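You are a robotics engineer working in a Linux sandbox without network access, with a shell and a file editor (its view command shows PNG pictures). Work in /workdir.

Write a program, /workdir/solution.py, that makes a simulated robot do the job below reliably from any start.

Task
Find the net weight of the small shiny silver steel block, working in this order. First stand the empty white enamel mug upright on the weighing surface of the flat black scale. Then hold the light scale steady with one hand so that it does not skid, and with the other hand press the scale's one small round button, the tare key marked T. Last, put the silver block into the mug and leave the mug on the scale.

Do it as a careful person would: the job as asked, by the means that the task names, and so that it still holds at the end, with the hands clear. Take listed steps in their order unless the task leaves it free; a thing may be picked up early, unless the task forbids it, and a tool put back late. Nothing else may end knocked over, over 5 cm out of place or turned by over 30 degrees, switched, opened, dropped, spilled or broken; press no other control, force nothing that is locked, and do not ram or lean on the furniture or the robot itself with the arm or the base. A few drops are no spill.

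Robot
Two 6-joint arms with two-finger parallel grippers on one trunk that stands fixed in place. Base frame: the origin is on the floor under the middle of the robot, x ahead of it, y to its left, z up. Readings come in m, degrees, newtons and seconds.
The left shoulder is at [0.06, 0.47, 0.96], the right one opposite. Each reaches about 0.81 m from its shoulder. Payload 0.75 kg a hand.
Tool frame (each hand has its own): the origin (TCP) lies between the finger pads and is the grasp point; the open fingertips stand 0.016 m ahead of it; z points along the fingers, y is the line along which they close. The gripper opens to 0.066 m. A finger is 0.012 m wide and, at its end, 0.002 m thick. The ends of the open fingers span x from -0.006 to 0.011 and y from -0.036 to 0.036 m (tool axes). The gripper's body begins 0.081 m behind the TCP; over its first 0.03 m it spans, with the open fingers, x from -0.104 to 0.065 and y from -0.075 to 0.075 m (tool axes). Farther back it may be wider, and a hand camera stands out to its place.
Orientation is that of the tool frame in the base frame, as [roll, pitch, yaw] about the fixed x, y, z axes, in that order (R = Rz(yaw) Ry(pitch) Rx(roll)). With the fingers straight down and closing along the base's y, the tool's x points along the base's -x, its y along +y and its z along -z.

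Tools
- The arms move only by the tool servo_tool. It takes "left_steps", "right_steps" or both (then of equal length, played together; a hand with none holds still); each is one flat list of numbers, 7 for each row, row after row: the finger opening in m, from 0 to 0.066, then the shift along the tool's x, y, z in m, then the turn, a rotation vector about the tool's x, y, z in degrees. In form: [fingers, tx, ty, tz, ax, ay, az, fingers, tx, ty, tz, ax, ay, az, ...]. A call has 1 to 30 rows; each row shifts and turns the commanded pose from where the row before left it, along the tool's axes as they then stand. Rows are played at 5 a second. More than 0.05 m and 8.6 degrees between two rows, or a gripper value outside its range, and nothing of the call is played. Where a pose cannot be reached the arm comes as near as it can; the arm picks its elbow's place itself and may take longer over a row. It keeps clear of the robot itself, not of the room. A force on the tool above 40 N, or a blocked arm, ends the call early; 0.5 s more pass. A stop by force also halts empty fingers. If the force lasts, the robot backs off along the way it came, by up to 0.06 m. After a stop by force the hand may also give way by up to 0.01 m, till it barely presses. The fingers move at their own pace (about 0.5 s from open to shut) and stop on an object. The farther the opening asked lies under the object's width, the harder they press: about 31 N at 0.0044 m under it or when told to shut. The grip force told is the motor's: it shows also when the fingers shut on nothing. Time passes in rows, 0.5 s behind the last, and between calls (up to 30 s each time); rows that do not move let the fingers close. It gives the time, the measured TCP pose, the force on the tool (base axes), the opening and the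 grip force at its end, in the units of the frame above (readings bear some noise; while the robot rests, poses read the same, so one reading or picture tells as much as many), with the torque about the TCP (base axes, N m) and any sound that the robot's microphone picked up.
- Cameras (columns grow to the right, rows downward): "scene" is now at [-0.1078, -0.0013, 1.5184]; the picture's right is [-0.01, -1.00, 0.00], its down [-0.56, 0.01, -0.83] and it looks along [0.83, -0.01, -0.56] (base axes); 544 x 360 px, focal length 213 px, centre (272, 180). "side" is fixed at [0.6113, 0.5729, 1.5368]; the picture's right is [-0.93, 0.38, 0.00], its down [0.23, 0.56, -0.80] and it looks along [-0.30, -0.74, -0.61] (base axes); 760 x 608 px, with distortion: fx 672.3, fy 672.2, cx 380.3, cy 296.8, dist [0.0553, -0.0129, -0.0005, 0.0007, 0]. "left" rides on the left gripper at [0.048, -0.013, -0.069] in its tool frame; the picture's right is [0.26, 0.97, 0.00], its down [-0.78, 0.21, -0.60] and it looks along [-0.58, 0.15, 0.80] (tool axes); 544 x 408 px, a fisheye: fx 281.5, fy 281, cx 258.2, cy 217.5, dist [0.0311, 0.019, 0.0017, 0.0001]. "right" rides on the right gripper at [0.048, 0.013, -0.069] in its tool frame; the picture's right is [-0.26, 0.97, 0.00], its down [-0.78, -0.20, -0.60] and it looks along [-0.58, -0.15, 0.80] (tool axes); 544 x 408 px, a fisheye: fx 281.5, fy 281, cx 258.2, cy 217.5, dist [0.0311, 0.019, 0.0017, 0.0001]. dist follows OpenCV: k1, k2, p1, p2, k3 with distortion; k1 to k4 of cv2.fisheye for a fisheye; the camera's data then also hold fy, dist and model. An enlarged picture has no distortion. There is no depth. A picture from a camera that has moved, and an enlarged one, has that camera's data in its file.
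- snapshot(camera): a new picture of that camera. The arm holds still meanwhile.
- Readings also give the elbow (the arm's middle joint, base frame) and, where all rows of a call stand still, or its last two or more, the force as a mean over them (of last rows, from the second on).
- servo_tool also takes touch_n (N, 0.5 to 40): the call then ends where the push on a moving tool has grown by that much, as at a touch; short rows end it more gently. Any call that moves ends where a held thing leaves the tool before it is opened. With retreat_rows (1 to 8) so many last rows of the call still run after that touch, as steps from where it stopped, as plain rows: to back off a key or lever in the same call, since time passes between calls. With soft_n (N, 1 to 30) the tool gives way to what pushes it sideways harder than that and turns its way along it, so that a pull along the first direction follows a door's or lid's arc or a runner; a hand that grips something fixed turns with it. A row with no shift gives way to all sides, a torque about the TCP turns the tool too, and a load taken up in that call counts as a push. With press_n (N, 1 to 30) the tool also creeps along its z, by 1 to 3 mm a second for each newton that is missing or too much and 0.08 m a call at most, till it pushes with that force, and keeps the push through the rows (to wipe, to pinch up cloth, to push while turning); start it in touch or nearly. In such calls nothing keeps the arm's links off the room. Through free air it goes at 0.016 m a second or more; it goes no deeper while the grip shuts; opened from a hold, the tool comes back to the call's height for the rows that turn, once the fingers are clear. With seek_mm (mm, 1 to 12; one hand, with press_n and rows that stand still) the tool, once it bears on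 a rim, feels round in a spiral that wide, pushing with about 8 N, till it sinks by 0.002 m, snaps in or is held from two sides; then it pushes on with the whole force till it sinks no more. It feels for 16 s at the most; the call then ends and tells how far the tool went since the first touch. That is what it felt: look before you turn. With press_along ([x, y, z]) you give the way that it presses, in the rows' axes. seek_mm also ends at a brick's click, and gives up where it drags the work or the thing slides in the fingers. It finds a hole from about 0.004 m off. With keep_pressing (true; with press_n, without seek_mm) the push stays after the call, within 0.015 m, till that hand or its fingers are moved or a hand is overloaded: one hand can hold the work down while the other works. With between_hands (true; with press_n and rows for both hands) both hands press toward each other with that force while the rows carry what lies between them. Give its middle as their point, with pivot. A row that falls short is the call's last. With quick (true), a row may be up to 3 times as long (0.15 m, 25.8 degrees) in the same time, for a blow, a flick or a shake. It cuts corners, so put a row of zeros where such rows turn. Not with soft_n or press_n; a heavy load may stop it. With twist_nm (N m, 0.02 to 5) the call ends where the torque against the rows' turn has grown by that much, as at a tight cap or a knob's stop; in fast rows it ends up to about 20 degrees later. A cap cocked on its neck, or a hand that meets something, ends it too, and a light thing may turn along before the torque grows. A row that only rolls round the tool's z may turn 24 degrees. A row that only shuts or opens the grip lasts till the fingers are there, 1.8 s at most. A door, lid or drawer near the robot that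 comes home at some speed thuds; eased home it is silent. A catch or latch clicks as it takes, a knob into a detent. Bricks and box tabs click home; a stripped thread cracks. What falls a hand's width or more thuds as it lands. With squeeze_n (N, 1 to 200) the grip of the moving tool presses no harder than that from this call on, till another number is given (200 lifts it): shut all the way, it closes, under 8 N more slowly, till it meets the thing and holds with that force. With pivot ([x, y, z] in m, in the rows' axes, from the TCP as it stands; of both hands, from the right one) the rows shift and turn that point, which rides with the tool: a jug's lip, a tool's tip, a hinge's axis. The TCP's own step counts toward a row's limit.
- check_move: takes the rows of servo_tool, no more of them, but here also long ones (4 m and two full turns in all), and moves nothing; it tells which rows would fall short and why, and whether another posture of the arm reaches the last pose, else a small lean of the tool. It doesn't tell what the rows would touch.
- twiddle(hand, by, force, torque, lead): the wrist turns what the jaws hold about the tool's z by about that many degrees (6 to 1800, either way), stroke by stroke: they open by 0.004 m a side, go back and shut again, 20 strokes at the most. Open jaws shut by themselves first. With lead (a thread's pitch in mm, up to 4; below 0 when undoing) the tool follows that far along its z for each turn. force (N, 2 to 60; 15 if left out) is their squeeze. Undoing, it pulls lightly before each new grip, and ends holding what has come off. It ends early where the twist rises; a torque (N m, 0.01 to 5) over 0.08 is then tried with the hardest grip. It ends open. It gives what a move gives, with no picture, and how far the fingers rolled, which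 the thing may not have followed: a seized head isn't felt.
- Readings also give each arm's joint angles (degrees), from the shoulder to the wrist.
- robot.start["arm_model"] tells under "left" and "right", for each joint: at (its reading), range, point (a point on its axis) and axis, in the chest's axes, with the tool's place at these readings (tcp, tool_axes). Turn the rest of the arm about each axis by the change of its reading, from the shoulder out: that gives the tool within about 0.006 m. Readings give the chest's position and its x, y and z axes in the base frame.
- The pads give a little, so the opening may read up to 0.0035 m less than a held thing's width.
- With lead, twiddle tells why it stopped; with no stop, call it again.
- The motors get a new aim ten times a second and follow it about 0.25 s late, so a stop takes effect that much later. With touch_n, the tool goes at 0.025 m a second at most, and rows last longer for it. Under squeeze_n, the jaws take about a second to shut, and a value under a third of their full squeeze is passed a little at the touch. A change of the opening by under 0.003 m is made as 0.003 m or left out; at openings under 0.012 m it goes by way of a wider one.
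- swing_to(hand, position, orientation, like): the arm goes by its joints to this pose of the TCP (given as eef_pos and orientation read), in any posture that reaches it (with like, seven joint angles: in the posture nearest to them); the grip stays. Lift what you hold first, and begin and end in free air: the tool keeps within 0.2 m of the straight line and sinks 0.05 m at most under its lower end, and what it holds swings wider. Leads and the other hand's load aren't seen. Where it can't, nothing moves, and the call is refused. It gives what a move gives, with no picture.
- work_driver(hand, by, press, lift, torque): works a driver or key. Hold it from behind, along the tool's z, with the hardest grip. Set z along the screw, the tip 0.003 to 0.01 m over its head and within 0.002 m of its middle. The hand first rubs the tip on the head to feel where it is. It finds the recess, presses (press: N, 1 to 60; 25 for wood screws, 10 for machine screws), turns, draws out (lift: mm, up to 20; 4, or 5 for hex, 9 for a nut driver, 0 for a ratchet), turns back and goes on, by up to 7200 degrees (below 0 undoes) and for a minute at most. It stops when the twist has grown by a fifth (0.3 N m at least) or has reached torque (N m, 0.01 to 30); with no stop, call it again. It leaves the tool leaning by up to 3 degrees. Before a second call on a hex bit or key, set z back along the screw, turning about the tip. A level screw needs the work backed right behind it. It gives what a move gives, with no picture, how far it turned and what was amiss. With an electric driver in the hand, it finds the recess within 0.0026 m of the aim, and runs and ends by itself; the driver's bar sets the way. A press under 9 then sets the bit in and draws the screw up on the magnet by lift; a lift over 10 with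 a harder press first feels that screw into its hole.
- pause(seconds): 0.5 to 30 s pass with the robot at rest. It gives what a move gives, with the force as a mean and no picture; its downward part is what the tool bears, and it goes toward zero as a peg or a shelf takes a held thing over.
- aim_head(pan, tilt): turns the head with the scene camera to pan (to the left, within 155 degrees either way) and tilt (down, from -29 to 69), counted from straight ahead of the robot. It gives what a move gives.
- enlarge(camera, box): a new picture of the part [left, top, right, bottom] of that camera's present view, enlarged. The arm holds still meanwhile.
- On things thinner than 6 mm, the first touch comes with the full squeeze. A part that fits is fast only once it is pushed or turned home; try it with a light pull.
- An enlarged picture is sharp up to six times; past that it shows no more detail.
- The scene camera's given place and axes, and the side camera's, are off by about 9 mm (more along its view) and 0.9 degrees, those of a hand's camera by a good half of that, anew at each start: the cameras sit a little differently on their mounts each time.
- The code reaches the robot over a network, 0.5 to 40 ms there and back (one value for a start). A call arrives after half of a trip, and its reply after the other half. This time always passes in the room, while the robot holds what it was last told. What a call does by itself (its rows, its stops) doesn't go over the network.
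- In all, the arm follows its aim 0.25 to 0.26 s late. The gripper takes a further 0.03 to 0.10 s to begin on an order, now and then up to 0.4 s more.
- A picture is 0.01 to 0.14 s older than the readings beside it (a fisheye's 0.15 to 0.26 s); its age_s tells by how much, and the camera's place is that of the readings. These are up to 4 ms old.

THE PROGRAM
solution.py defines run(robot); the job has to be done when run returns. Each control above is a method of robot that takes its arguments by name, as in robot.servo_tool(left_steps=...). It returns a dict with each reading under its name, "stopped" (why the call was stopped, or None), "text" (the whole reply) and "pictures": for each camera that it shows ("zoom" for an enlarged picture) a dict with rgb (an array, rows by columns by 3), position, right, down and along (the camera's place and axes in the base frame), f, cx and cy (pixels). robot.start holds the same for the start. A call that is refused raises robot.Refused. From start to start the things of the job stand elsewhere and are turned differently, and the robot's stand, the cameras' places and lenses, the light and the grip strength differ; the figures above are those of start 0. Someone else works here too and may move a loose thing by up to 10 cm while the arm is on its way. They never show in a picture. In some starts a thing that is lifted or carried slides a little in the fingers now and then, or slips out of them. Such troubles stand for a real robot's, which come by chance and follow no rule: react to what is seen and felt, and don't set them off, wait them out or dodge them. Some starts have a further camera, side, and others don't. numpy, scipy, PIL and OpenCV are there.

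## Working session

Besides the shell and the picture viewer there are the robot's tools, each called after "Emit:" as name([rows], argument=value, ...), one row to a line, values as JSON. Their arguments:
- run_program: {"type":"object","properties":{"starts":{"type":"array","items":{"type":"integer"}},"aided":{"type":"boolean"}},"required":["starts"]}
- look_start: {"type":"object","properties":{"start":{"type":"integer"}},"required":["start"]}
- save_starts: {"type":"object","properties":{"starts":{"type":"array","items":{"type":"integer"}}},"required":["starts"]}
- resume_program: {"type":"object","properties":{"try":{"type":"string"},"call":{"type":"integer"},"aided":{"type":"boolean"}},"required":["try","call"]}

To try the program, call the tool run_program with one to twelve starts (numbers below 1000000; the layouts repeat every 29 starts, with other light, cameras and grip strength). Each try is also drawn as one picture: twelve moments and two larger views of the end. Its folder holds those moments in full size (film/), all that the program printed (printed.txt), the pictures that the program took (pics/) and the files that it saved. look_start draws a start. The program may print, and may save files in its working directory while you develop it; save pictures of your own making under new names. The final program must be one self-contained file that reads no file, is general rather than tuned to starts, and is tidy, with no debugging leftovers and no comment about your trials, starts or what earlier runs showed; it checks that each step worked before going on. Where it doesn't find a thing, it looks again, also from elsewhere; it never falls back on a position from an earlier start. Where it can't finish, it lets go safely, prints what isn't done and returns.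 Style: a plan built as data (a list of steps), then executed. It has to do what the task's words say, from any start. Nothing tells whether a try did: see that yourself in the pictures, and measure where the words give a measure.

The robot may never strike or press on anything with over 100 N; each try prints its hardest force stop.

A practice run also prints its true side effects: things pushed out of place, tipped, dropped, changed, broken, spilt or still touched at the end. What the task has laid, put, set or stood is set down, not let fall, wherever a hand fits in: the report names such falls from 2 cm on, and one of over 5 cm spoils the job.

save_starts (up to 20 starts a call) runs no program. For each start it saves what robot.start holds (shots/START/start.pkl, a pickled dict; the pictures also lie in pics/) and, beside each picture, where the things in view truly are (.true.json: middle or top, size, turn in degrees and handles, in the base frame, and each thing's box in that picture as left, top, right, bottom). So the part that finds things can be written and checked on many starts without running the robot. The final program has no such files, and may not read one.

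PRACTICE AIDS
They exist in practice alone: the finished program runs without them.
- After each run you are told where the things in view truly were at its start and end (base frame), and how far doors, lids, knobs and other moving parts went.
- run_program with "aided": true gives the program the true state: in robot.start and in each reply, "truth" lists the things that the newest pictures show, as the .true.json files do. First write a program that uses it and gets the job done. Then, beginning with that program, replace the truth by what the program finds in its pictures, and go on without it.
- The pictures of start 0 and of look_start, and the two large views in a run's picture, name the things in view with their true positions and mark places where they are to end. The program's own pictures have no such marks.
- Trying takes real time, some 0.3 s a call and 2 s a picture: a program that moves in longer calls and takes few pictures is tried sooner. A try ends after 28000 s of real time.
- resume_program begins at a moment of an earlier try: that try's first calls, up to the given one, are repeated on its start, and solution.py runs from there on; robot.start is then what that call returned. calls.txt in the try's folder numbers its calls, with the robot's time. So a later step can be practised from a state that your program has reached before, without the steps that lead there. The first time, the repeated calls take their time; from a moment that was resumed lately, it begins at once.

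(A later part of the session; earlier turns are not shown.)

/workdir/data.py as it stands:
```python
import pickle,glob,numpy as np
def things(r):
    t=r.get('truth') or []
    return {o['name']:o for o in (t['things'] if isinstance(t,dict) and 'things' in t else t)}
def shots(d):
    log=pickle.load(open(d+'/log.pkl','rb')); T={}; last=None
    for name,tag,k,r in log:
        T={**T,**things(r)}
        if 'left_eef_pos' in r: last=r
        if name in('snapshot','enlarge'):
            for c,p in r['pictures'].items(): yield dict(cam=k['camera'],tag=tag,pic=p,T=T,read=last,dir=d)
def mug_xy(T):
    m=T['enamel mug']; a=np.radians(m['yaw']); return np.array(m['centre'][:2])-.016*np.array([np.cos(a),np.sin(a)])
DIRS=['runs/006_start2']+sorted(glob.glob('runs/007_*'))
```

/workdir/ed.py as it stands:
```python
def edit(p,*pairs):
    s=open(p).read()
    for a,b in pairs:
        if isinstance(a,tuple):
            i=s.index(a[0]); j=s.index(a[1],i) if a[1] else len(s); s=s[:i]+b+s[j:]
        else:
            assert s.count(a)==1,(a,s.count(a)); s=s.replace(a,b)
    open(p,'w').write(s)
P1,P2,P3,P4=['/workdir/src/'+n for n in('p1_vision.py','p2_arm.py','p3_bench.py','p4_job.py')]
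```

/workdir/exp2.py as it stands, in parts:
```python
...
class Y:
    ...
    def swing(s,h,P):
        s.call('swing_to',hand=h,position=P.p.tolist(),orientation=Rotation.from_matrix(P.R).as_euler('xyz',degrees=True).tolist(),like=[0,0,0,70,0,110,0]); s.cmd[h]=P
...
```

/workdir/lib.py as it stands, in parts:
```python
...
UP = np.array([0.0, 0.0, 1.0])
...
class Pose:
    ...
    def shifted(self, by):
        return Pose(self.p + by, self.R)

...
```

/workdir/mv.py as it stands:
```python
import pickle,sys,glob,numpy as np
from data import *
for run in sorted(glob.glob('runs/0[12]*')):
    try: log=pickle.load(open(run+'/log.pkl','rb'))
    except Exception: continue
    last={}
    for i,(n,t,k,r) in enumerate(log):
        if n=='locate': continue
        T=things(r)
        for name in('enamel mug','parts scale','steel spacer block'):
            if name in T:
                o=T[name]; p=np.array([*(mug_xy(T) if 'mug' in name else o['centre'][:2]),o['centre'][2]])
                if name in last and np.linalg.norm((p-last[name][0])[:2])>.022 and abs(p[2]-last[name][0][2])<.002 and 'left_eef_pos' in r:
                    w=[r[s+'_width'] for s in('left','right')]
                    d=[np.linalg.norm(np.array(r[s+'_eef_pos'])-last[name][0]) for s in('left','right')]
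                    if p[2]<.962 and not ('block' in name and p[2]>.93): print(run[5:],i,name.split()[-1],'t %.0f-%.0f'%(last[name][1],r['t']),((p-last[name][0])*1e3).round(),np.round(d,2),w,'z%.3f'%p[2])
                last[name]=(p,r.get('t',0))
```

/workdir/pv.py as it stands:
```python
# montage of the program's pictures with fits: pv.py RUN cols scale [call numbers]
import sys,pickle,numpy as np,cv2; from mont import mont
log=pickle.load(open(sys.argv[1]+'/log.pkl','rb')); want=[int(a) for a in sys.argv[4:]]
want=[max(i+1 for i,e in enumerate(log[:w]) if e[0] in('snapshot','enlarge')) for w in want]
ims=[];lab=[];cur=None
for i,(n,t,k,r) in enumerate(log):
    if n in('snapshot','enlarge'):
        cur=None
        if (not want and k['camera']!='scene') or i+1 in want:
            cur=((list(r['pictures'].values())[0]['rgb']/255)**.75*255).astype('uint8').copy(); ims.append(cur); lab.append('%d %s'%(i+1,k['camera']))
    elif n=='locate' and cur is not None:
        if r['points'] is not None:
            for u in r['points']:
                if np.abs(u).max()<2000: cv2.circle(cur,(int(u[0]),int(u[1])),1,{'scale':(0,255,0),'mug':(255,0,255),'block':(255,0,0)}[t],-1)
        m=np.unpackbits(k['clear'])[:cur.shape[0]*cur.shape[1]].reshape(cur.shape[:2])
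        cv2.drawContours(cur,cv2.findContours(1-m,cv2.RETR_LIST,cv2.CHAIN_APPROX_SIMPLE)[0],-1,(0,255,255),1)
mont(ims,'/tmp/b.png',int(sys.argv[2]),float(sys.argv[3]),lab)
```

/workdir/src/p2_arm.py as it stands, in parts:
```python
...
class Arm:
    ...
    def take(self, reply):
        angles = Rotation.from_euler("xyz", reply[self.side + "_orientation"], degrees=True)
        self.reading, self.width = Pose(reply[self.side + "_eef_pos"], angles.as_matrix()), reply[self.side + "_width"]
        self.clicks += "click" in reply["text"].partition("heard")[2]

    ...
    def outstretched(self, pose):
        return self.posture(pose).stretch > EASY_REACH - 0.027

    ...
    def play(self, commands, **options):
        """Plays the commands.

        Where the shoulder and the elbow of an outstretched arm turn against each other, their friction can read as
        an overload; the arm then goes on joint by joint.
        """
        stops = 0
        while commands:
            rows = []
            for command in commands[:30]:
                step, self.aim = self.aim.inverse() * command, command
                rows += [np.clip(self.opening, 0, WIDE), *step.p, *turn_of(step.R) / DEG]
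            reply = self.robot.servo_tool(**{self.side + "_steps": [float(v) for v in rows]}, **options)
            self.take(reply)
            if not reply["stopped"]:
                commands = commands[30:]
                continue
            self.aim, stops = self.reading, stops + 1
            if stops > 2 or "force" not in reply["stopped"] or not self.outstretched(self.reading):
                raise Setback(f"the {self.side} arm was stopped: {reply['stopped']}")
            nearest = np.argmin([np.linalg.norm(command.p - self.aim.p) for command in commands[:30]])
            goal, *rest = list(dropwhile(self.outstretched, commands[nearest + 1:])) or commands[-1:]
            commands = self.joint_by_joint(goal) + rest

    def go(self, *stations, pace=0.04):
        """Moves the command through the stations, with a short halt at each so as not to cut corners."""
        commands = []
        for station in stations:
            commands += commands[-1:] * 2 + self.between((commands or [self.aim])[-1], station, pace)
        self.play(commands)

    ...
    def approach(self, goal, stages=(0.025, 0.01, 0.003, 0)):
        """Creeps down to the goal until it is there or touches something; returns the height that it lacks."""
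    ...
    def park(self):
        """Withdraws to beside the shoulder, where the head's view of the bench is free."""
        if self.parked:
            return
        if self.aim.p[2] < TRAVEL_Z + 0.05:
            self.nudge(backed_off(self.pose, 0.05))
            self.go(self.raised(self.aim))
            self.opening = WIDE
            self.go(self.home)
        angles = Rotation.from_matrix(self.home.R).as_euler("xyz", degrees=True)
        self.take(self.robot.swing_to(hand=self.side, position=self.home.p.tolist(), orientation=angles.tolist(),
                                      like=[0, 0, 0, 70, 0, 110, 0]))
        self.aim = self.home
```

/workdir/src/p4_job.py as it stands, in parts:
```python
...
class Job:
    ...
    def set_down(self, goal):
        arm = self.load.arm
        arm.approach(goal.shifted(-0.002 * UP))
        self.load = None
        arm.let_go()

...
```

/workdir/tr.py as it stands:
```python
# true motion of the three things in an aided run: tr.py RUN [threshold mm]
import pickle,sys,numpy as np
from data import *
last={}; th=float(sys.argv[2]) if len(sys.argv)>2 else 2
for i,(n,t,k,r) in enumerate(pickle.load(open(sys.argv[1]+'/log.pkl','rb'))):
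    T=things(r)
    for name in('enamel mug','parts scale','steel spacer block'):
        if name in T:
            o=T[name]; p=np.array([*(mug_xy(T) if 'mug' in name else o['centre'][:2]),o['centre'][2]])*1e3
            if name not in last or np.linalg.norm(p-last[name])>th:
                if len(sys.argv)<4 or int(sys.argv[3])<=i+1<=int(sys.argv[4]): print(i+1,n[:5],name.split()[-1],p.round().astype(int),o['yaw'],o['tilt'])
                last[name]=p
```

```bash
cd /workdir && ./nv runs/028_start195 22 50 | grep -v -E "lean|locate" | cut -c1-220; echo; ./nv runs/028_start195 155 200 | grep -v -E "lean|locate" | cut -c1-200;  python3 tr.py runs/028_start195 | tail -40
```

```text
 22 23.7 nudge l miss [-1.2 3.1 0.5] sag [ -2.9 4. -10.7] rot [ 0.2 0.4 -0. ] F [-13.8, 28.0, -8.4] w 0.066
 22 23.7 travel l[t37 r24 s0.590] [ 316.7 -141.5 1013. ] sag [ -2.9 4. -10.7] rot [ 0.2 0.4 -0. ]
 26 24.7 MEASURE l mug ok scale [ 3.2 -0. -1.5] 1.0 mug [ 0.2 1.3 -2.5] 1.0 block [ 1.6 -1.8 -0.3] -0.3
 27 26.2 grip l (0.044,) w 0.0439 0.1 sag [ -1. 2.8 -10.2]
 28 27.4 nudge l miss [-1.6 0.1 -7.6] sag [-0.2 1.3 -5.7] rot [0.6 0.4 0.2] F [3.9, -4.4, 6.8] w 0.0439
 29 28.3 nudge l miss [-1.3 0.9 -6.2] sag [ -1.9 2.9 -12.7] rot [ 0.6 0.5 -0.4] F [-13.8, 25.9, -4.3] w 0.0439
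 30 29.2 nudge l miss [ 0.3 -0.4 0.7] sag [ -0.5 2.9 -12. ] rot [-0. -0.1 -0. ] F [-13.5, 28.4, -4.3] w 0.0439
 31 30.2 nudge l miss [ 0.5 -0.6 0.9] sag [ 0.7 1.3 -6.3] rot [-0.2 0. 0. ] F [5.2, -7.4, 7.9] w 0.0439
 32 31.6 grip l (0,) w 0.0053 32.8 sag [ 1.5 1. -9.7]
 33 32.9 nudge l miss [-1.9 3.8 -5.2] sag [ 0.3 1.3 -15.6] rot [0.5 0.3 0.3] F [-15.4, 31.7, -11.0] w 0.005
 34 34.1 !! servo_tool stopped in row 4 (left hand): the force on the tool passed its limit at 40 N (the readings are from after the stop); the comman
 36 43.9 nudge l miss [-3.9 0.3 28.1] sag [-4.4 -1.4 2.5] rot [-2.8 -1.2 -0.7] F [-3.6, 5.9, 0.9] w 0.005
 37 45.6 nudge l miss [ 1.3 -1.3 1.1] sag [ -1.5 -5.2 -21.8] rot [-0.8 -0.2 0.1] F [15.3, -22.9, 3.8] w 0.005
 38 47.1 nudge l miss [ 1. -2.4 2.9] sag [ -1.1 -6. -18.6] rot [-0.9 -0.5 -0.2] F [14.3, -20.3, 0.8] w 0.005
 39 48.7 nudge l miss [ 1.4 -0.8 0.2] sag [ 0.9 -7.1 -18.2] rot [-0.7 -0.2 0.1] F [15.8, -17.3, -0.1] w 0.005
 41 48.7 READ place scale head 1.00 104 off 3
 43 50.1 nudge l miss [ 2.4 -1.9 1.5] sag [ 1.6 -3.8 -18.4] rot [-0.7 -0.8 0. ] F [15.8, -18.4, 1.2] w 0.005
 44 51.2 nudge l miss [ 1.8 -1.8 10. ] sag [-0.3 -2.6 4. ] rot [-1.5 -1.2 -0.7] F [2.6, -3.0, 6.1] w 0.005
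 45 52.5 grip l (0.029,) w 0.0287 0.0 sag [-0.6 -2.6 3.3]
 46 54.2 nudge l miss [-1.4 2.4 -2.1] sag [ 2.3 -1.2 -22. ] rot [-0.5 0.4 0.1] F [-1.3, 1.7, -10.2] w 0.0287

155 171.6 MEASURE l scale ok scale [ 3.5 -0.3 -1.2] 0.7 mug [ 4.5 0.2 -0.6] 1.0 block [ 1.4 -2.3 -0. ] -0.1
157 176.6 nudge l miss [ 1.1 0.6 -0.8] sag [ 3.3 0.3 -16. ] rot [ 0.2 0.1 -0.3] F [17.7, -14.9, 4.7] w 0.0657
157 176.6 travel l[t20 r-61 s0.510] [ 333.3 147.8 1011. ] sag [ 3.3 0.3 -16. ] rot [ 0.2 0.1 -0.3]
161 177.6 MEASURE l block ok scale [ 3.5 -0.3 -1.2] 0.7 mug [ 4.5 0.2 -0.6] 1.0 block [ 1.8 0.8 -1.6] 0.4
161 177.6 plan Move 3.5 goal t15 grip t24
163 185.4 nudge l miss [-2.2 -0.2 4.1] sag [-2.5 0.2 0.6] rot [-0.4 -0.1 -0.2] F [0.8, -2.8, 7.4] w 0.0657
163 185.4 travel l[t25 r13 s0.374] [314.2 149.7 963. ] sag [-2.5 0.2 0.6] rot [-0.4 -0.1 -0.2]
167 186.4 MEASURE l block ok scale [ 3.5 -0.3 -1.2] 0.7 mug [ 4.5 0.2 -0.6] 1.0 block [ 1.4 1.2 -1.8] 0.4
169 186.4 READ place mug head 1.00 55 off 1
171 188.2 grip l (np.float64(0.057999999999999996),) w 0.0578 0.0 sag [-2.5 0.2 -2.4]
172 189.3 nudge l miss [0.3 0.9 0.4] sag [-1.6 0.2 0.2] rot [-0.1 -0.1 -0.1] F [1.1, -2.6, 7.3] w 0.0578
173 190.4 nudge l miss [ 0.7 0. -1. ] sag [ 1.1 0.9 -0. ] rot [ 0.1 -0. 0.1] F [3.5, -2.0, 7.6] w 0.0578
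174 191.3 nudge l miss [-0.1 0.3 0.3] sag [0.9 1.3 0.2] rot [0.1 0.1 0.1] F [2.8, -2.5, 7.9] w 0.0578
175 192.2 nudge l miss [ 0.2 -0.1 -0. ] sag [1.1 1.2 0.2] rot [0.1 0.1 0.1] F [2.4, -2.1, 7.9] w 0.0578
176 193.8 grip l (0,) w 0.0 26.1 sag [ 0.5 0.4 -1.1]
176 193.8 SETBACK the block is not well in the fingers
177 195.5 nudge l miss [ 0. -0.5 -4.6] sag [ -2.4 1. -18.7] rot [ 0.5 0.5 -0.2] F [-0.7, 0.0, -10.5] w 0.0
184 199.8 SURVEY scale [-3. 17.2 0. ] 0.1 mug [-1.9 17.6 0.6] 1.0 block [-4.3 13.9 1.2] -0.1 end 6.8
186 209.5 nudge l miss [ 1.5 -1. -4.9] sag [ 4.2 -0.2 -20.5] rot [ 0.4 0.6 -0. ] F [25.6, -11.6, 10.3] w 0.0657
186 209.5 travel l[t20 r-127 s0.558] [ 495.9 187.1 1063.9] sag [ 4.2 -0.2 -20.5] rot [ 0.4 0.6 -0. ]
189 210.5 MEASURE l scale ok scale [ 4. -0.3 -1.3] 0.6 mug [ 5. 0.1 -0.6] 1.0 block [ 2.6 -3.6 -0.1] -0.1
192 221.4 nudge l miss [ 0. -1.9 -0.6] sag [ 1.4 -3.3 -21.5] rot [-0.1 0.1 -0.1] F [9.6, -22.7, 5.5] w 0.0657
192 221.4 travel l[t20 r109 s0.526] [ 305.8 36.3 1010.4] sag [ 1.4 -3.3 -21.5] rot [-0.1 0.1 -0.1]
196 222.4 MEASURE l block ok scale [ 4. -0.3 -1.3] 0.6 mug [ 5. 0.1 -0.6] 1.0 block [ 2.1 -1. -0.6] 0.0
196 222.4 plan Move 3.6 goal t23 grip t37
198 231.0 nudge l miss [-0.7 1.9 4. ] sag [-1. 2.4 0.3] rot [-0.4 -0.2 -0.1] F [2.0, -2.3, 7.4] w 0.0657
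198 231.0 travel l[t38 r10 s0.395] [330. 69. 962.3] sag [-1. 2.4 0.3] rot [-0.4 -0.2 -0.1]
1 swing mug [ 356 -145  940] 134.0 0
1 swing scale [515 131 909] 73.0 0
1 swing block [320 136 907] -60.0 0
32 servo mug [ 355 -150  940] 128.0 1
33 servo mug [ 351 -144  982] 129.0 3
34 servo mug [ 357 -131  970] 132.0 4
35 servo mug [ 335  -91 1052] 131.0 3
36 servo mug [ 380  -92 1014] 140.0 4
37 servo mug [422 -18 988] 158.0 3
38 servo mug [456  55 989] 175.0 3
39 servo mug [489 127 987] -166.0 3
43 servo mug [483 129 983] -166.0 3
44 servo mug [487 127 976] -167.0 4
45 servo mug [487 120 958] -172.0 0
172 servo block [334  74 908] -59.0 0
173 servo block [340  49 907] -60.0 0
212 servo block [343  49 908] -60.0 0
213 servo block [ 485  122 1056] -31.0 15
214 servo block [ 488  122 1043] -31.0 15
219 servo block [ 489  119 1025] -31.0 14
220 servo block [491 117 999] -31.0 15
221 servo block [496 114 980] -31.0 14
222 servo block [497 115 974] -31.0 14
223 servo mug [489 120 958] -173.0 0
223 servo block [499 113 973] -31.0 14
224 servo block [500 113 929] -31.0 0
225 servo mug [488 122 958] -172.0 0
225 servo block [499 115 929] -31.0 0
```

```bash
cd /workdir && python3 - <<'E'
import pickle,glob,numpy as np
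for d in sorted(glob.glob('runs/02[2-8]_*')):
    try: log=pickle.load(open(d+'/log.pkl','rb'))
    except Exception as e: continue
    for i,(n,t,k,r) in enumerate(log):
        if n!='locate' and r.get('stopped'):
            print(d,i+1,n,r['stopped'][:420])
E
```

```text
runs/022_start39 119 servo_tool stopped in row 2 (right hand): the force on the tool passed its limit at 40 N (the readings are from after the stop); the commanded pose is now the measured one
runs/023_start70 252 servo_tool stopped in row 5 (left hand): the held thing left the tool; the commanded pose is now the measured one
runs/023_start70 295 servo_tool stopped in row 5 (left hand): the held thing left the tool; the commanded pose is now the measured one
runs/023_start77 210 servo_tool stopped in row 7 (right hand): the held thing left the tool; the commanded pose is now the measured one
runs/024_start141 269 servo_tool stopped in row 5 (left hand): the held thing left the tool; the commanded pose is now the measured one
runs/025_start155 130 servo_tool stopped in row 3 (right hand): the force on the tool passed its limit at 40 N (the readings are from after the stop); the commanded pose is now the measured one
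runs/025_start155 131 servo_tool stopped in row 9 (right hand): the force on the tool passed its limit at 40 N (the readings are from after the stop); the commanded pose is now the measured one
runs/025_start155 132 servo_tool stopped in row 7 (right hand): the force on the tool passed its limit at 40 N (the readings are from after the stop); the commanded pose is now the measured one
runs/025_start155 186 servo_tool stopped in row 4 (right hand): the force on the tool passed its limit at 40 N (the readings are from after the stop); the commanded pose is now the measured one
runs/025_start159 195 servo_tool stopped in row 4 (left hand): the held thing left the tool; the commanded pose is now the measured one
runs/026_start155 155 servo_tool stopped in row 3 (right hand): the force on the tool passed its limit at 40 N (the readings are from after the stop); the commanded pose is now the measured one
runs/026_start155 156 servo_tool stopped in row 9 (right hand): the force on the tool passed its limit at 40 N (the readings are from after the stop); the commanded pose is now the measured one
runs/026_start155 157 servo_tool stopped in row 7 (right hand): the force on the tool passed its limit at 40 N (the readings are from after the stop); the commanded pose is now the measured one
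runs/026_start155 158 servo_tool stopped in row 7 (right hand): the force on the tool passed its limit at 40 N (the readings are from after the stop); the commanded pose is now the measured one
runs/026_start155 163 servo_tool stopped in row 3 (right hand): the force on the tool passed its limit at 40 N (the readings are from after the stop); the commanded pose is now the measured one
runs/026_start155 164 servo_tool stopped in row 7 (right hand): the force on the tool passed its limit at 40 N (the readings are from after the stop); the commanded pose is now the measured one
runs/026_start155 165 servo_tool stopped in row 7 (right hand): the force on the tool passed its limit at 40 N (the readings are from after the stop); the commanded pose is now the measured one
runs/026_start155 166 servo_tool stopped in row 7 (right hand): the force on the tool passed its limit at 40 N (the readings are from after the stop); the commanded pose is now the measured one
runs/026_start155 167 servo_tool stopped in row 4 (right hand): the force on the tool passed its limit at 40 N (the readings are from after the stop); the commanded pose is now the measured one
runs/026_start155 168 servo_tool stopped in row 8 (right hand): the force on the tool passed its limit at 40 N (the readings are from after the stop); the commanded pose is now the measured one
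runs/026_start155 169 servo_tool stopped in row 7 (right hand): the force on the tool passed its limit at 40 N (the readings are from after the stop); the commanded pose is now the measured one
runs/026_start155 170 servo_tool stopped in row 7 (right hand): the force on the tool passed its limit at 40 N (the readings are from after the stop); the commanded pose is now the measured one
runs/026_start155 269 servo_tool stopped in row 5 (right hand): the force on the tool passed its limit at 40 N (the readings are from after the stop); the commanded pose is now the measured one
runs/026_start155 270 servo_tool stopped in row 9 (right hand): the force on the tool passed its limit at 40 N (the readings are from after the stop); the commanded pose is now the measured one
runs/026_start155 271 servo_tool stopped in row 7 (right hand): the force on the tool passed its limit at 40 N (the readings are from after the stop); the commanded pose is now the measured one
runs/026_start155 272 servo_tool stopped in row 7 (right hand): the force on the tool passed its limit at 40 N (the readings are from after the stop); the commanded pose is now the measured one
runs/026_start155 277 servo_tool stopped in row 3 (right hand): the force on the tool passed its limit at 40 N (the readings are from after the stop); the commanded pose is now the measured one
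runs/026_start155 278 servo_tool stopped in row 8 (right hand): the force on the tool passed its limit at 40 N (the readings are from after the stop); the commanded pose is now the measured one
runs/026_start155 279 servo_tool stopped in row 7 (right hand): the force on the tool passed its limit at 40 N (the readings are from after the stop); the commanded pose is now the measured one
runs/026_start155 280 servo_tool stopped in row 7 (right hand): the force on the tool passed its limit at 40 N (the readings are from after the stop); the commanded pose is now the measured one
runs/026_start155 281 servo_tool stopped in row 3 (right hand): the force on the tool passed its limit at 40 N (the readings are from after the stop); the commanded pose is now the measured one
runs/026_start155 282 servo_tool stopped in row 7 (right hand): the force on the tool passed its limit at 40 N (the readings are from after the stop); the commanded pose is now the measured one
runs/026_start155 283 servo_tool stopped in row 8 (right hand): the force on the tool passed its limit at 40 N (the readings are from after the stop); the commanded pose is now the measured one
runs/026_start155 284 servo_tool stopped in row 7 (right hand): the force on the tool passed its limit at 40 N (the readings are from after the stop); the commanded pose is now the measured one
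runs/026_start155 384 servo_tool stopped in row 3 (right hand): the force on the tool passed its limit at 40 N (the readings are from after the stop); the commanded pose is now the measured one
runs/026_start155 385 servo_tool stopped in row 9 (right hand): the force on the tool passed its limit at 40 N (the readings are from after the stop); the commanded pose is now the measured one
runs/026_start155 386 servo_tool stopped in row 7 (right hand): the force on the tool passed its limit at 40 N (the readings are from after the stop); the commanded pose is now the measured one
runs/026_start155 387 servo_tool stopped in row 7 (right hand): the force on the tool passed its limit at 40 N (the readings are from after the stop); the commanded pose is now the measured one
runs/026_start155 392 servo_tool stopped in row 3 (right hand): the force on the tool passed its limit at 40 N (the readings are from after the stop); the commanded pose is now the measured one
runs/026_start155 393 servo_tool stopped in row 8 (right hand): the force on the tool passed its limit at 40 N (the readings are from after the stop); the commanded pose is now the measured one
runs/026_start155 394 servo_tool stopped in row 7 (right hand): the force on the tool passed its limit at 40 N (the readings are from after the stop); the commanded pose is now the measured one
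runs/026_start155 395 servo_tool stopped in row 7 (right hand): the force on the tool passed its limit at 40 N (the readings are from after the stop); the commanded pose is now the measured one
runs/026_start155 396 servo_tool stopped in row 4 (right hand): the force on the tool passed its limit at 40 N (the readings are from after the stop); the commanded pose is now the measured one
runs/026_start155 397 servo_tool stopped in row 8 (right hand): the force on the tool passed its limit at 40 N (the readings are from after the stop); the commanded pose is now the measured one
runs/026_start155 398 servo_tool stopped in row 8 (right hand): the force on the tool passed its limit at 40 N (the readings are from after the stop); the commanded pose is now the measured one
runs/026_start155 399 servo_tool stopped in row 8 (right hand): the force on the tool passed its limit at 40 N (the readings are from after the stop); the commanded pose is now the measured one
runs/026_start174 206 servo_tool stopped in row 6 (left hand): the held thing left the tool; the commanded pose is now the measured one
runs/026_start176 61 servo_tool stopped in row 1 (right hand): the held thing left the tool; the commanded pose is now the measured one
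runs/026_start176 222 servo_tool stopped in row 5 (left hand): the held thing left the tool; the commanded pose is now the measured one
runs/027_start178 44 servo_tool stopped in row 1 (left hand): the force on the tool passed its limit at 40 N (the readings are from after the stop); the commanded pose is now the measured one
runs/027_start179 220 servo_tool stopped in row 12 (left hand): the held thing left the tool; the commanded pose is now the measured one
runs/027_start39 152 servo_tool stopped in row 3 (right hand): the force on the tool passed its limit at 40 N (the readings are from after the stop); the commanded pose is now the measured one
runs/028_start188 216 servo_tool stopped in row 6 (left hand): the held thing left the tool; the commanded pose is now the measured one
runs/028_start195 34 servo_tool stopped in row 4 (left hand): the force on the tool passed its limit at 40 N (the readings are from after the stop); the commanded pose is now the measured one
```

```bash
cd /workdir && python3 mv.py | grep ^028; python3 - <<'E'
import pickle
log=pickle.load(open('runs/028_start195/log.pkl','rb'))
r=log[33][3]; print([k for k in r]); print(r['text'][:1500])
for i in (32,33,34,35):
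    r=log[i][3]; print(i+1, r['left_eef_pos'], r['left_orientation'], r.get('left_joint angles'))
E
```

```text
028_start187 54 mug t 59-60 [27. 18.  0.] [0.44 0.1 ] [0.0659, 0.0656] z0.958
028_start187 55 mug t 60-61 [24. 16.  0.] [0.43 0.11] [0.0659, 0.0656] z0.958
028_start189 202 block t 212-213 [26.  3.  0.] [0.57 0.07] [0.066, 0.066] z0.907
028_start189 203 block t 213-214 [25.  3.  0.] [0.57 0.08] [0.066, 0.066] z0.907
028_start193 59 mug t 62-63 [14. 30.  0.] [0.11 0.73] [0.066, 0.066] z0.958
028_start193 60 mug t 63-64 [12. 27.  0.] [0.1  0.76] [0.066, 0.066] z0.958
028_start194 21 mug t 21-22 [  7. -50.   0.] [0.09 0.51] [0.0659, 0.0659] z0.940
028_start195 171 block t 188-189 [ 14. -62.   1.] [0.04 0.66] [0.0578, 0.0657] z0.908
028_start195 172 block t 189-190 [  6. -25.  -1.] [0.07 0.6 ] [0.0578, 0.0657] z0.907
['stopped', 'text', 't', 'left_eef_pos', 'left_orientation', 'left_wrist_force', 'left_torque', 'left_width', 'left_gripper_force', 'left_joint angles', 'left_elbow', 'right_eef_pos', 'right_orientation', 'right_wrist_force', 'right_torque', 'right_width', 'right_gripper_force', 'right_joint angles', 'right_elbow', "left joints allow a turn about the tool's z of", 'chest position', 'chest axes', 'head pan, tilt', 'stops so far', 'stopped in row 4 (left hand)', 'truth']
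t: 34.1
left_eef_pos: [0.3217, -0.1393, 0.9985]
left_orientation: [-175.7, 34.4, 104.0]
left_wrist_force: [-16.2, 30.6, -11.0]
left_torque: [-0.24, -0.23, 0.13]
left_width: 0.005
left_gripper_force: 33.1
left_joint angles: [63.4, 46.3, 0.0, 36.3, 12.5, 65.0, -16.0]
left_elbow: [0.1759, 0.239, 1.1239]
right_eef_pos: [0.2515, -0.4698, 1.1566]
right_orientation: [-180.0, -0.9, 179.8]
right_wrist_force: [-0.3, 0.3, 0.5]
right_torque: [0.0, 0.0, -0.03]
right_width: 0.066
right_gripper_force: 0.0
right_joint angles: [0.0, -27.8, 0.0, 97.7, 0.0, 111.1, 0.2]
right_elbow: [-0.027, -0.47, 1.2529]
left joints allow a turn about the tool's z of: [150.0, -190.0]
chest position: [-0.0002, -0.0001, 0.9599]
chest axes: [[1.0, 0.0, 0.0], [0.0, 1.0, 0.0], [0.0, 0.0, 1.0]]
head pan, tilt: [5.0, 46.0]
stops so far: 1, the hardest at 40 N
stopped in row 4 (left hand): the force on the tool passed its limit at 40 N (the readings are from after the stop); the commanded pose is now the measured one
33 [0.3152, -0.1503, 1.0113] [-176.1, 36.0, 100.5] [63.8, 49.5, 0.0, 28.3, 13.9, 68.7, -18.2]
34 [0.3217, -0.1393, 0.9985] [-175.7, 34.4, 104.0] [63.4, 46.3, 0.0, 36.3, 12.5, 65.0, -16.0]
35 [0.3, -0.0995, 1.0805] [-175.9, 35.0, 103.5] [63.5, 33.8, 0.0, 43.1, 12.2, 70.0, -15.2]
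36 [0.3448, -0.1037, 1.0441] [-176.6, 39.2, 111.5] [61.1, 34.1, 0.0, 51.4, 9.7, 56.3, -11.3]
```

```bash
cd /workdir && ./nv runs/028_start186 60 100 | grep -v -E "nudge" | cut -c1-200; python3 pv.py runs/028_start186 3 0.8 68 77 93
```

```text
 65 70.3 travel l[t19 r-156 s0.570] [ 488.7 125.7 1068.8] sag [ 3.2 -1.1 -20.9] rot [0.3 0.4 0.2]
 68 71.3 locate scale 1.00 123/180 sd 0.4
 68 71.3 lean l seen [ 0.6 -0.4 1.9] sd [0.5 0.4 0.1] offs [ 0.2 0.2 -0.2 -0.1 -3.7]
 68 71.3 MEASURE l scale ok scale [ 0.8 -0.3 -1.5] 0.4 mug [ 2.2 0.7 -0.9] 1.0 block [-1.1 -0.3 -0.6] -1.1
 68 71.3 plan Tare 4.8 right False
 74 83.8 travel r[t59 r-47 s0.552] [ 566.9 -16.3 1047.9] sag [ 6.1 3.5 -29.3] rot [ 0.4 -0.3 -0.1]
 77 84.8 locate scale None
 77 84.8 MEASURE r scale FAILED scale [-2. 6.7 10.6] 0.4 mug [-0.6 7.7 11.3] 1.0 block [-3.8 6.7 11.5] -1.1
 77 84.8 SETBACK the scale is not where it was
 83 91.7 locate scale 0.91 164/180 sd 1.4
 84 91.7 locate mug 0.92 81/88 sd 2.3
 85 91.7 locate block 1.00 38/44 sd 1.7
 85 91.7 SURVEY scale [4.4 7.9 0. ] 0.4 mug [5.7 8.9 0.7] 1.0 block [2.4 7.9 1. ] -1.1 end 3.0
 87 97.5 travel r[t39 r19 s0.545] [ 452.8 19.9 1018.1] sag [ 0.8 -0.7 -31.6] rot [-0.8 0.7 -0. ]
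 90 98.5 locate scale 1.00 76/180 sd 0.4
 90 98.5 MEASURE r scale ok scale [-2.8 6.2 10.8] 1.7 mug [-1.4 7.2 11.5] 1.0 block [-4.8 6.3 11.8] -1.1
 96 110.6 travel l[t19 r-156 s0.570] [ 487.8 125.3 1069. ] sag [ 0.3 -3. -19.6] rot [0.5 0.5 0.1]
 99 111.6 locate scale 1.00 122/180 sd 0.4
 99 111.6 lean l seen [ 0.2 -0.3 1.3] sd [0.5 0.4 0.1] offs [ 0.2 0.2 -0. -0.2 -4. ]
 99 111.6 MEASURE l scale ok scale [ 1.6 0.1 -1.6] 0.7 mug [ 3. 1.1 -0.9] 1.0 block [-0.4 0.2 -0.6] -1.1
 99 111.6 plan Tare 4.9 right False
```

View /tmp/b.png

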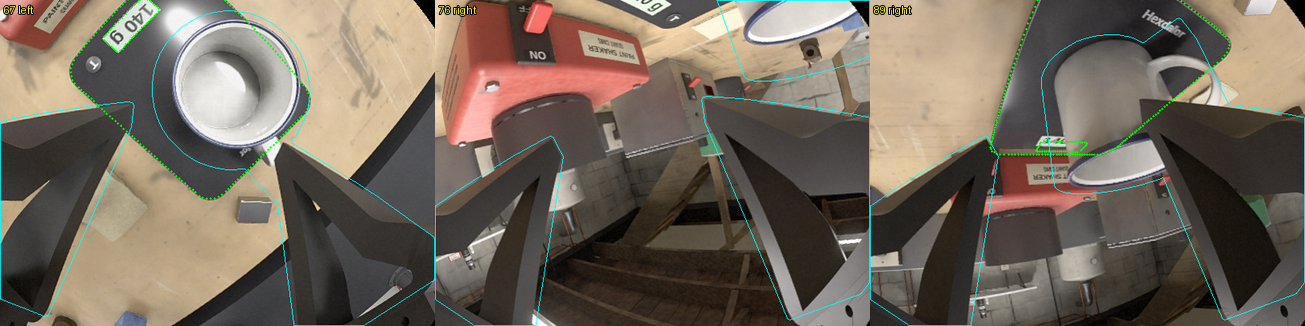

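```bash
cd /workdir && ./nv runs/028_start186 100 172 | grep -v -E "locate" | cut -c1-200; grep -h "SETBACK" runs/02[5-8]_*/notes.txt | sed -E 's/^ *[0-9]+ +[0-9.]+ //' | cut -c1-80 | sort | uniq -c | sort -rn
```

```text
100 113.8 nudge l miss [1.3 0.8 1.5] sag [ 0.6 -1.4 -7.2] rot [-0.1 -0.1 0.3] F [-23.1, 16.4, -16.4] w 0.0659
105 124.3 nudge r miss [-2.8 0.6 -9.9] sag [ 0.1 -4. -4.4] rot [-0.7 0.8 0.6] F [3.2, 1.5, 6.9] w 0.0659
105 124.3 travel r[t59 r-50 s0.546] [ 567. -28.4 1048.1] sag [ 0.1 -4. -4.4] rot [-0.7 0.8 0.6]
108 125.3 lean r seen [3.2 0.9 1.2] sd [0.4 0.6 0.5] offs [ 0.1 -1.1 1.5 0.2 1.1]
108 125.3 MEASURE r scale ok scale [-1.3 8.1 -5.1] -0.1 mug [ 0. 9.1 -4.4] 1.0 block [-3.3 8.2 -4.1] -1.1
110 125.3 READ place mug head 1.00 88 off 1
112 127.1 grip r (0,) w 0.0 22.4 sag [-0.1 -3.6 -6.8]
113 129.8 nudge r miss [-2.2 0.5 -4.3] sag [ -2.3 -3.7 -11.9] rot [-0.4 0.1 0.2] F [-17.1, -12.2, 3.4] w 0.0
114 130.8 nudge r miss [0.5 0.3 0.4] sag [ -1.8 -3.4 -11.5] rot [-0.1 -0.2 0. ] F [-12.9, -10.3, 2.3] w 0.0
115 131.7 nudge r miss [-0.5 0.3 -1.9] sag [ -2.4 -3.1 -13.4] rot [-0.1 -0. 0. ] F [-18.6, -13.5, 4.0] w 0.0
116 132.9 nudge r miss [-1.4 1.1 -0.2] sag [-0.9 -0.3 -3.7] rot [ 0.1 -0. 0.1] F [-5.1, -4.4, 6.0] w 0.0
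117 134.0 nudge r miss [-0.4 1.2 2.7] sag [-1.8 0.5 -2. ] rot [ 0.4 -0.3 0.1] F [4.5, 2.5, 7.5] w 0.0
118 135.1 nudge r miss [-0.6 1.8 2.8] sag [-2.8 1.4 -0.8] rot [ 0.4 -0.2 0.1] F [-4.2, -3.1, 7.3] w 0.0
119 136.2 nudge r miss [1.2 0.4 3.3] sag [-0.9 2. 4.9] rot [ 0.5 -0.2 -0.4] F [-2.8, -2.9, 10.1] w 0.0
120 137.3 nudge r miss [0.3 0.1 3. ] sag [-1.8 2.2 6.9] rot [ 0.1 -0. -0. ] F [-2.7, -3.3, 10.1] w 0.0
121 138.5 nudge r miss [0.5 0. 2.8] sag [-1.4 2.2 9.6] rot [ 0.3 -0.4 -0.1] F [6.2, 3.9, 9.5] w 0.0
121 138.5 READ press r False miss [0.7 2.1 1.7] bear 9.6 F [6.2, 3.9, 9.5] scale [519. 93. 918.]
123 142.9 nudge l miss [-1.2 -2.2 -1. ] sag [ 2.7 -1.1 -21.2] rot [0.1 0.6 0.3] F [19.0, -10.0, 7.2] w 0.0659
123 142.9 travel l[t31 r-100 s0.555] [ 573.4 171.1 1048.8] sag [ 2.7 -1.1 -21.2] rot [0.1 0.6 0.3]
126 143.9 lean l seen [ 0.3 -0.2 -0.5] sd [0.5 0.5 0.1] offs [ 0.3 0.2 -0. -0.2 -3.8]
126 143.9 MEASURE l scale ok scale [ 1.7 -0.1 -1. ] 0.3 mug [ 3. 0.9 -0.3] 1.0 block [-0.3 -0. -0.1] -1.1
127 143.9 READ place mug hand 1.00 24 off 2
130 143.9 READ place mug head 1.00 81 off 1
132 145.7 nudge l miss [-1.5 1.2 0.2] sag [-1.4 1.7 -2.8] rot [-0.1 -0.1 0.4] F [2.9, -1.8, 6.5] w 0.0659
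135 146.7 MEASURE l scale ok scale [ 0.8 0. -0.4] 0.3 mug [2.2 1. 0.3] 1.0 block [-1.2 0.1 0.5] -1.1
136 146.7 READ place mug hand None
139 146.7 READ place mug head 1.00 81 off 1
141 148.5 grip l (0,) w 0.0 23.4 sag [-2.1 0.8 -5.2]
142 149.7 nudge l miss [-1.4 1.6 -3.2] sag [-4.2 2.7 -8.9] rot [0.2 0.5 0.1] F [-19.1, 11.0, -2.5] w 0.0
143 150.6 nudge l miss [ 2.3 0.7 -0.4] sag [-2. 3.5 -9.3] rot [ 0.1 -0.2 0.1] F [-18.0, 11.2, -2.0] w 0.0
144 151.5 nudge l miss [-0.2 -0.3 0.4] sag [-0.1 2.3 -4.5] rot [0.1 0. 0.1] F [4.1, -1.7, 7.1] w 0.0
145 152.5 READ hold False w 0.0 bear 9.6 scale [519. 93. 918.]
146 153.6 nudge l miss [ 0.1 -1.8 -0.1] sag [ 0. 0.5 -4.6] rot [-0. -0.1 -0.3] F [-2.5, 1.5, 3.6] w 0.0
147 154.7 nudge l miss [-0.7 0.5 -0.9] sag [-0.7 1. -4.5] rot [-0.1 0.1 -0. ] F [4.4, -2.3, 5.8] w 0.0
148 155.9 nudge l miss [-0.1 -0.1 1.5] sag [-0.8 0.9 -3. ] rot [-0. -0.1 -0.1] F [3.5, -3.5, 7.0] w 0.0
149 157.0 nudge l miss [ 0.2 -0.1 0.5] sag [-0.6 0.8 -2.5] rot [-0. -0.1 0. ] F [3.2, -2.3, 7.6] w 0.0
150 158.1 !! servo_tool None : click
150 158.1 nudge l miss [ 0.1 -0.2 1.8] sag [-0.5 0.6 -0.7] rot [-0. -0.1 0. ] F [-0.4, 0.3, 6.9] w 0.0
150 158.1 READ press l True miss [-0.7 -1.9 -1.2] bear -0.7 F [-0.4, 0.3, 6.9] scale [519. 93. 918.]
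151 159.2 nudge l miss [-1.1 1.1 -9.3] sag [ -3.5 0.9 -36.5] rot [ 0.3 0.8 -0.1] F [-0.3, 0.2, -8.4] w 0.0
152 160.2 READ hold False w 0.0 bear 9.6 scale [519. 93. 918.]
153 162.0 nudge l miss [ 0.4 -0. 0.6] sag [ -1.2 -1.5 -35.3] rot [-0. -0.1 0. ] F [-0.4, -0.7, -8.6] w 0.0
157 168.7 nudge r miss [-0.5 0.6 -9.1] sag [ 0.1 2.2 -38.3] rot [-0.5 0.3 0.1] F [20.2, 14.2, -5.8] w 0.0
164 174.2 SURVEY scale [4.2 7.9 0. ] 0.4 mug [5.6 8.9 0.7] 1.0 block [2.4 7.9 1. ] -0.9 end 5.8
167 179.7 nudge l miss [-1.5 0.4 -6.6] sag [ 0.3 -0.1 -26.8] rot [ 0.3 0.7 -0.3] F [22.7, -14.1, 4.6] w 0.0659
167 179.7 travel l[t30 r11 s0.544] [ 556.6 160.8 1031.2] sag [ 0.3 -0.1 -26.8] rot [ 0.3 0.7 -0.3]
170 180.7 lean l seen [-0.1 -0.6 0.1] sd [0.4 0.5 0.4] offs [ 0.3 0.2 -0. -0.2 -3.8]
170 180.7 MEASURE l scale ok scale [ 1.5 0.3 -0.2] 0.3 mug [2.9 1.2 0.5] 1.0 block [-0.4 0.2 0.8] -0.9
170 180.7 READ weigh 0 scale [519. 93. 918.]
171 182.6 nudge l miss [ 1.8 0.3 -7.7] sag [ 3.7 -2.3 -33.2] rot [ 0.3 0.2 -0.2] F [0.5, 0.1, -8.7] w 0.0659
      9 SETBACK the right arm was stopped: stopped in row 7 (right hand): the force on t
      7 SETBACK the mug can't be brought to its place
      7 SETBACK the block is not where it was
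      5 SETBACK the mug is not where it was
      4 SETBACK the mug has been moved
      3 SETBACK the scale is not where it was
      3 SETBACK the fingers met something on their way to the scale
      2 SETBACK the mug is not well in the fingers
      2 SETBACK the left arm was stopped: stopped in row 6 (left hand): the held thing l
      1 SETBACK the right arm was stopped: stopped in row 8 (right hand): the force on t
      1 SETBACK the right arm was stopped: stopped in row 1 (right hand): the held thing
      1 SETBACK the left arm was stopped: stopped in row 5 (left hand): the held thing l
      1 SETBACK the left arm was stopped: stopped in row 4 (left hand): the held thing l
      1 SETBACK the left arm was stopped: stopped in row 12 (left hand): the held thing 
      1 SETBACK the left arm was stopped: stopped in row 1 (left hand): the force on the
      1 SETBACK the hand met something on its way to the key
      1 SETBACK the display shows -23 g
      1 SETBACK the block is not well in the fingers
      1 SETBACK the block can't be brought to its place
```

```bash
cd /workdir && grep -E "SETBACK.*(met some|scale is not|not well)" runs/02[5-8]_*/notes.txt | cut -c1-150; ./nv runs/027_start178 38 62 | grep -v -E "locate|lean" | cut -c1-200
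```

```text
runs/025_start150/notes.txt: 63  61.2 SETBACK the mug is not well in the fingers
runs/025_start150/notes.txt:201 222.3 SETBACK the scale is not where it was
runs/025_start165/notes.txt: 93 101.5 SETBACK the hand met something on its way to the key
runs/026_start155/notes.txt:207 200.8 SETBACK the fingers met something on their way to the scale
runs/026_start155/notes.txt:322 316.9 SETBACK the fingers met something on their way to the scale
runs/026_start155/notes.txt:437 433.7 SETBACK the fingers met something on their way to the scale
runs/026_start176/notes.txt: 60  59.6 SETBACK the mug is not well in the fingers
runs/027_start39/notes.txt: 26  19.2 SETBACK the scale is not where it was
runs/028_start186/notes.txt: 77  84.8 SETBACK the scale is not where it was
runs/028_start195/notes.txt:176 193.8 SETBACK the block is not well in the fingers
 38 36.2 READ place scale head 1.00 118 off 4
 40 37.5 nudge l miss [-0.5 0. 1. ] sag [ 1.8 -3. -23.2] rot [-0.2 0.1 0. ] F [13.9, -17.0, 0.5] w 0.0061
 41 38.6 nudge l miss [-0.7 -0.5 5.6] sag [-1.6 -2.7 2.9] rot [-0.7 -0.5 0.2] F [0.8, -3.5, 10.4] w 0.0061
 42 39.6 nudge l miss [ 0.9 -1.9 4.8] sag [-2. -1.3 2.9] rot [-0.9 -0.6 0.3] F [-11.7, 12.9, 2.9] w 0.0062
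 43 40.5 nudge l miss [ 1.7 -3.5 10.3] sag [-0.2 -4.3 15.6] rot [-0.9 -1. -0.1] F [3.3, -7.8, 20.9] w 0.0064
 44 41.3 !! servo_tool stopped in row 1 (left hand): the force on the tool passed its limit at 40 N (the readings are from after the stop); the comman
 44 41.3 SETBACK the left arm was stopped: stopped in row 1 (left hand): the force on the tool passed its limit at 40 N (the readings are from after t
 45 43.1 nudge l miss [-1.9 -2.2 4.6] sag [ -0.9 -1.9 -13.9] rot [ 0.1 -0.3 -0.1] F [-0.9, 1.5, -9.0] w 0.0307
 52 47.1 SURVEY scale [-0. 1.7 0. ] -0.8 mug [ 1.3 0.8 -0.5] 2.0 block [-0.7 2.8 0.8] -0.4 end 2.9
 54 53.1 nudge r miss [-0.2 -0.8 -9.9] sag [ 1.9 0.6 -32.3] rot [-1. 0.5 0. ] F [17.0, 20.0, 4.1] w 0.066
 54 53.1 travel r[t39 r-10 s0.537] [ 425.1 31.4 1021.6] sag [ 1.9 0.6 -32.3] rot [-1. 0.5 0. ]
 57 54.2 MEASURE r scale ok scale [-3.3 1.5 5.5] 2.2 mug [-2. 0.5 5. ] 2.0 block [-4. 2.5 6.3] -0.4
 58 56.0 nudge r miss [-0.7 -0.3 -5. ] sag [ 0.9 3.7 -38.1] rot [-0.3 0.3 0.5] F [-0.2, -0.5, -8.8] w 0.066
```

```bash
cd /workdir && mkdir -p old/src_ctx8 && cp src/*.py old/src_ctx8/ && cat ed.py && python3 - <<'E'
from ed import *
edit(P2,
('''            self.aim, stops = self.reading, stops + 1
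            if stops > 2 or "force" not in reply["stopped"] or not self.outstretched(self.reading):
''','''            self.aim, stops, by_force = self.reading, stops + 1, "force" in reply["stopped"]
            if by_force:
                self.swing(self.reading.shifted(0.005 * UP), reply[self.side + "_joint angles"])
            if stops > 2 or not (by_force and self.outstretched(self.reading)):
'''),
('''    def go(self, *stations, pace=0.04):''','''    def swing(self, command, like):
        """Sets the command outright; after a stop it is known only roughly, as the arm has sagged since."""
        angles = Rotation.from_matrix(command.R).as_euler("xyz", degrees=True)
        self.take(self.robot.swing_to(hand=self.side, position=command.p.tolist(), orientation=angles.tolist(), like=like))
        self.aim = command

    def go(self, *stations, pace=0.04):'''),
(('''        angles = Rotation.from_matrix(self.home.R)''','''        self.aim = self.home
'''),'''        self.swing(self.home, like=[0, 0, 0, 70, 0, 110, 0])
'''))
edit(P4,('arm.approach(goal.shifted(-0.002 * UP))','arm.approach(goal.shifted(-0.002 * UP), stages=(0.025, 0.015, 0))'))
E
tail -22 src/p2_arm.py; ./mk dev
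```

```text
def edit(p,*pairs):
    s=open(p).read()
    for a,b in pairs:
        if isinstance(a,tuple):
            i=s.index(a[0]); j=s.index(a[1],i) if a[1] else len(s); s=s[:i]+b+s[j:]
        else:
            assert s.count(a)==1,(a,s.count(a)); s=s.replace(a,b)
    open(p,'w').write(s)
P1,P2,P3,P4=['/workdir/src/'+n for n in('p1_vision.py','p2_arm.py','p3_bench.py','p4_job.py')]
        options = {} if squeeze == self.squeeze else {"squeeze_n": squeeze}
        self.opening, self.squeeze = opening, squeeze
        self.play([self.aim] * (3 if squeeze == FULL_SQUEEZE else 7), **options)

    def let_go(self):
        self.grip(min(self.width + 0.024, WIDE))

    @property
    def parked(self):
        return self.aim is self.home

    def park(self):
        """Withdraws to beside the shoulder, where the head's view of the bench is free."""
        if self.parked:
            return
        if self.aim.p[2] < TRAVEL_Z + 0.05:
            self.nudge(backed_off(self.pose, 0.05))
            self.go(self.raised(self.aim))
            self.opening = WIDE
            self.go(self.home)
        self.swing(self.home, like=[0, 0, 0, 70, 0, 110, 0])
        self.aim = self.home
1561 lib.py
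```

```bash
cd /workdir && python3 - <<'E'
from ed import *
edit(P2,('''110, 0])
        self.aim = self.home
''','''110, 0])
'''))
E
./mk dev; cat mk
```

```text
1560 lib.py
#!/bin/bash
cd /workdir; cat src/p[0-9]_*.py > lib.py
if [ "$1" = final ]; then cp lib.py solution.py; else cat lib.py dev.py $2 > solution.py; fi
python3 -c "import solution" && wc -l lib.py
```

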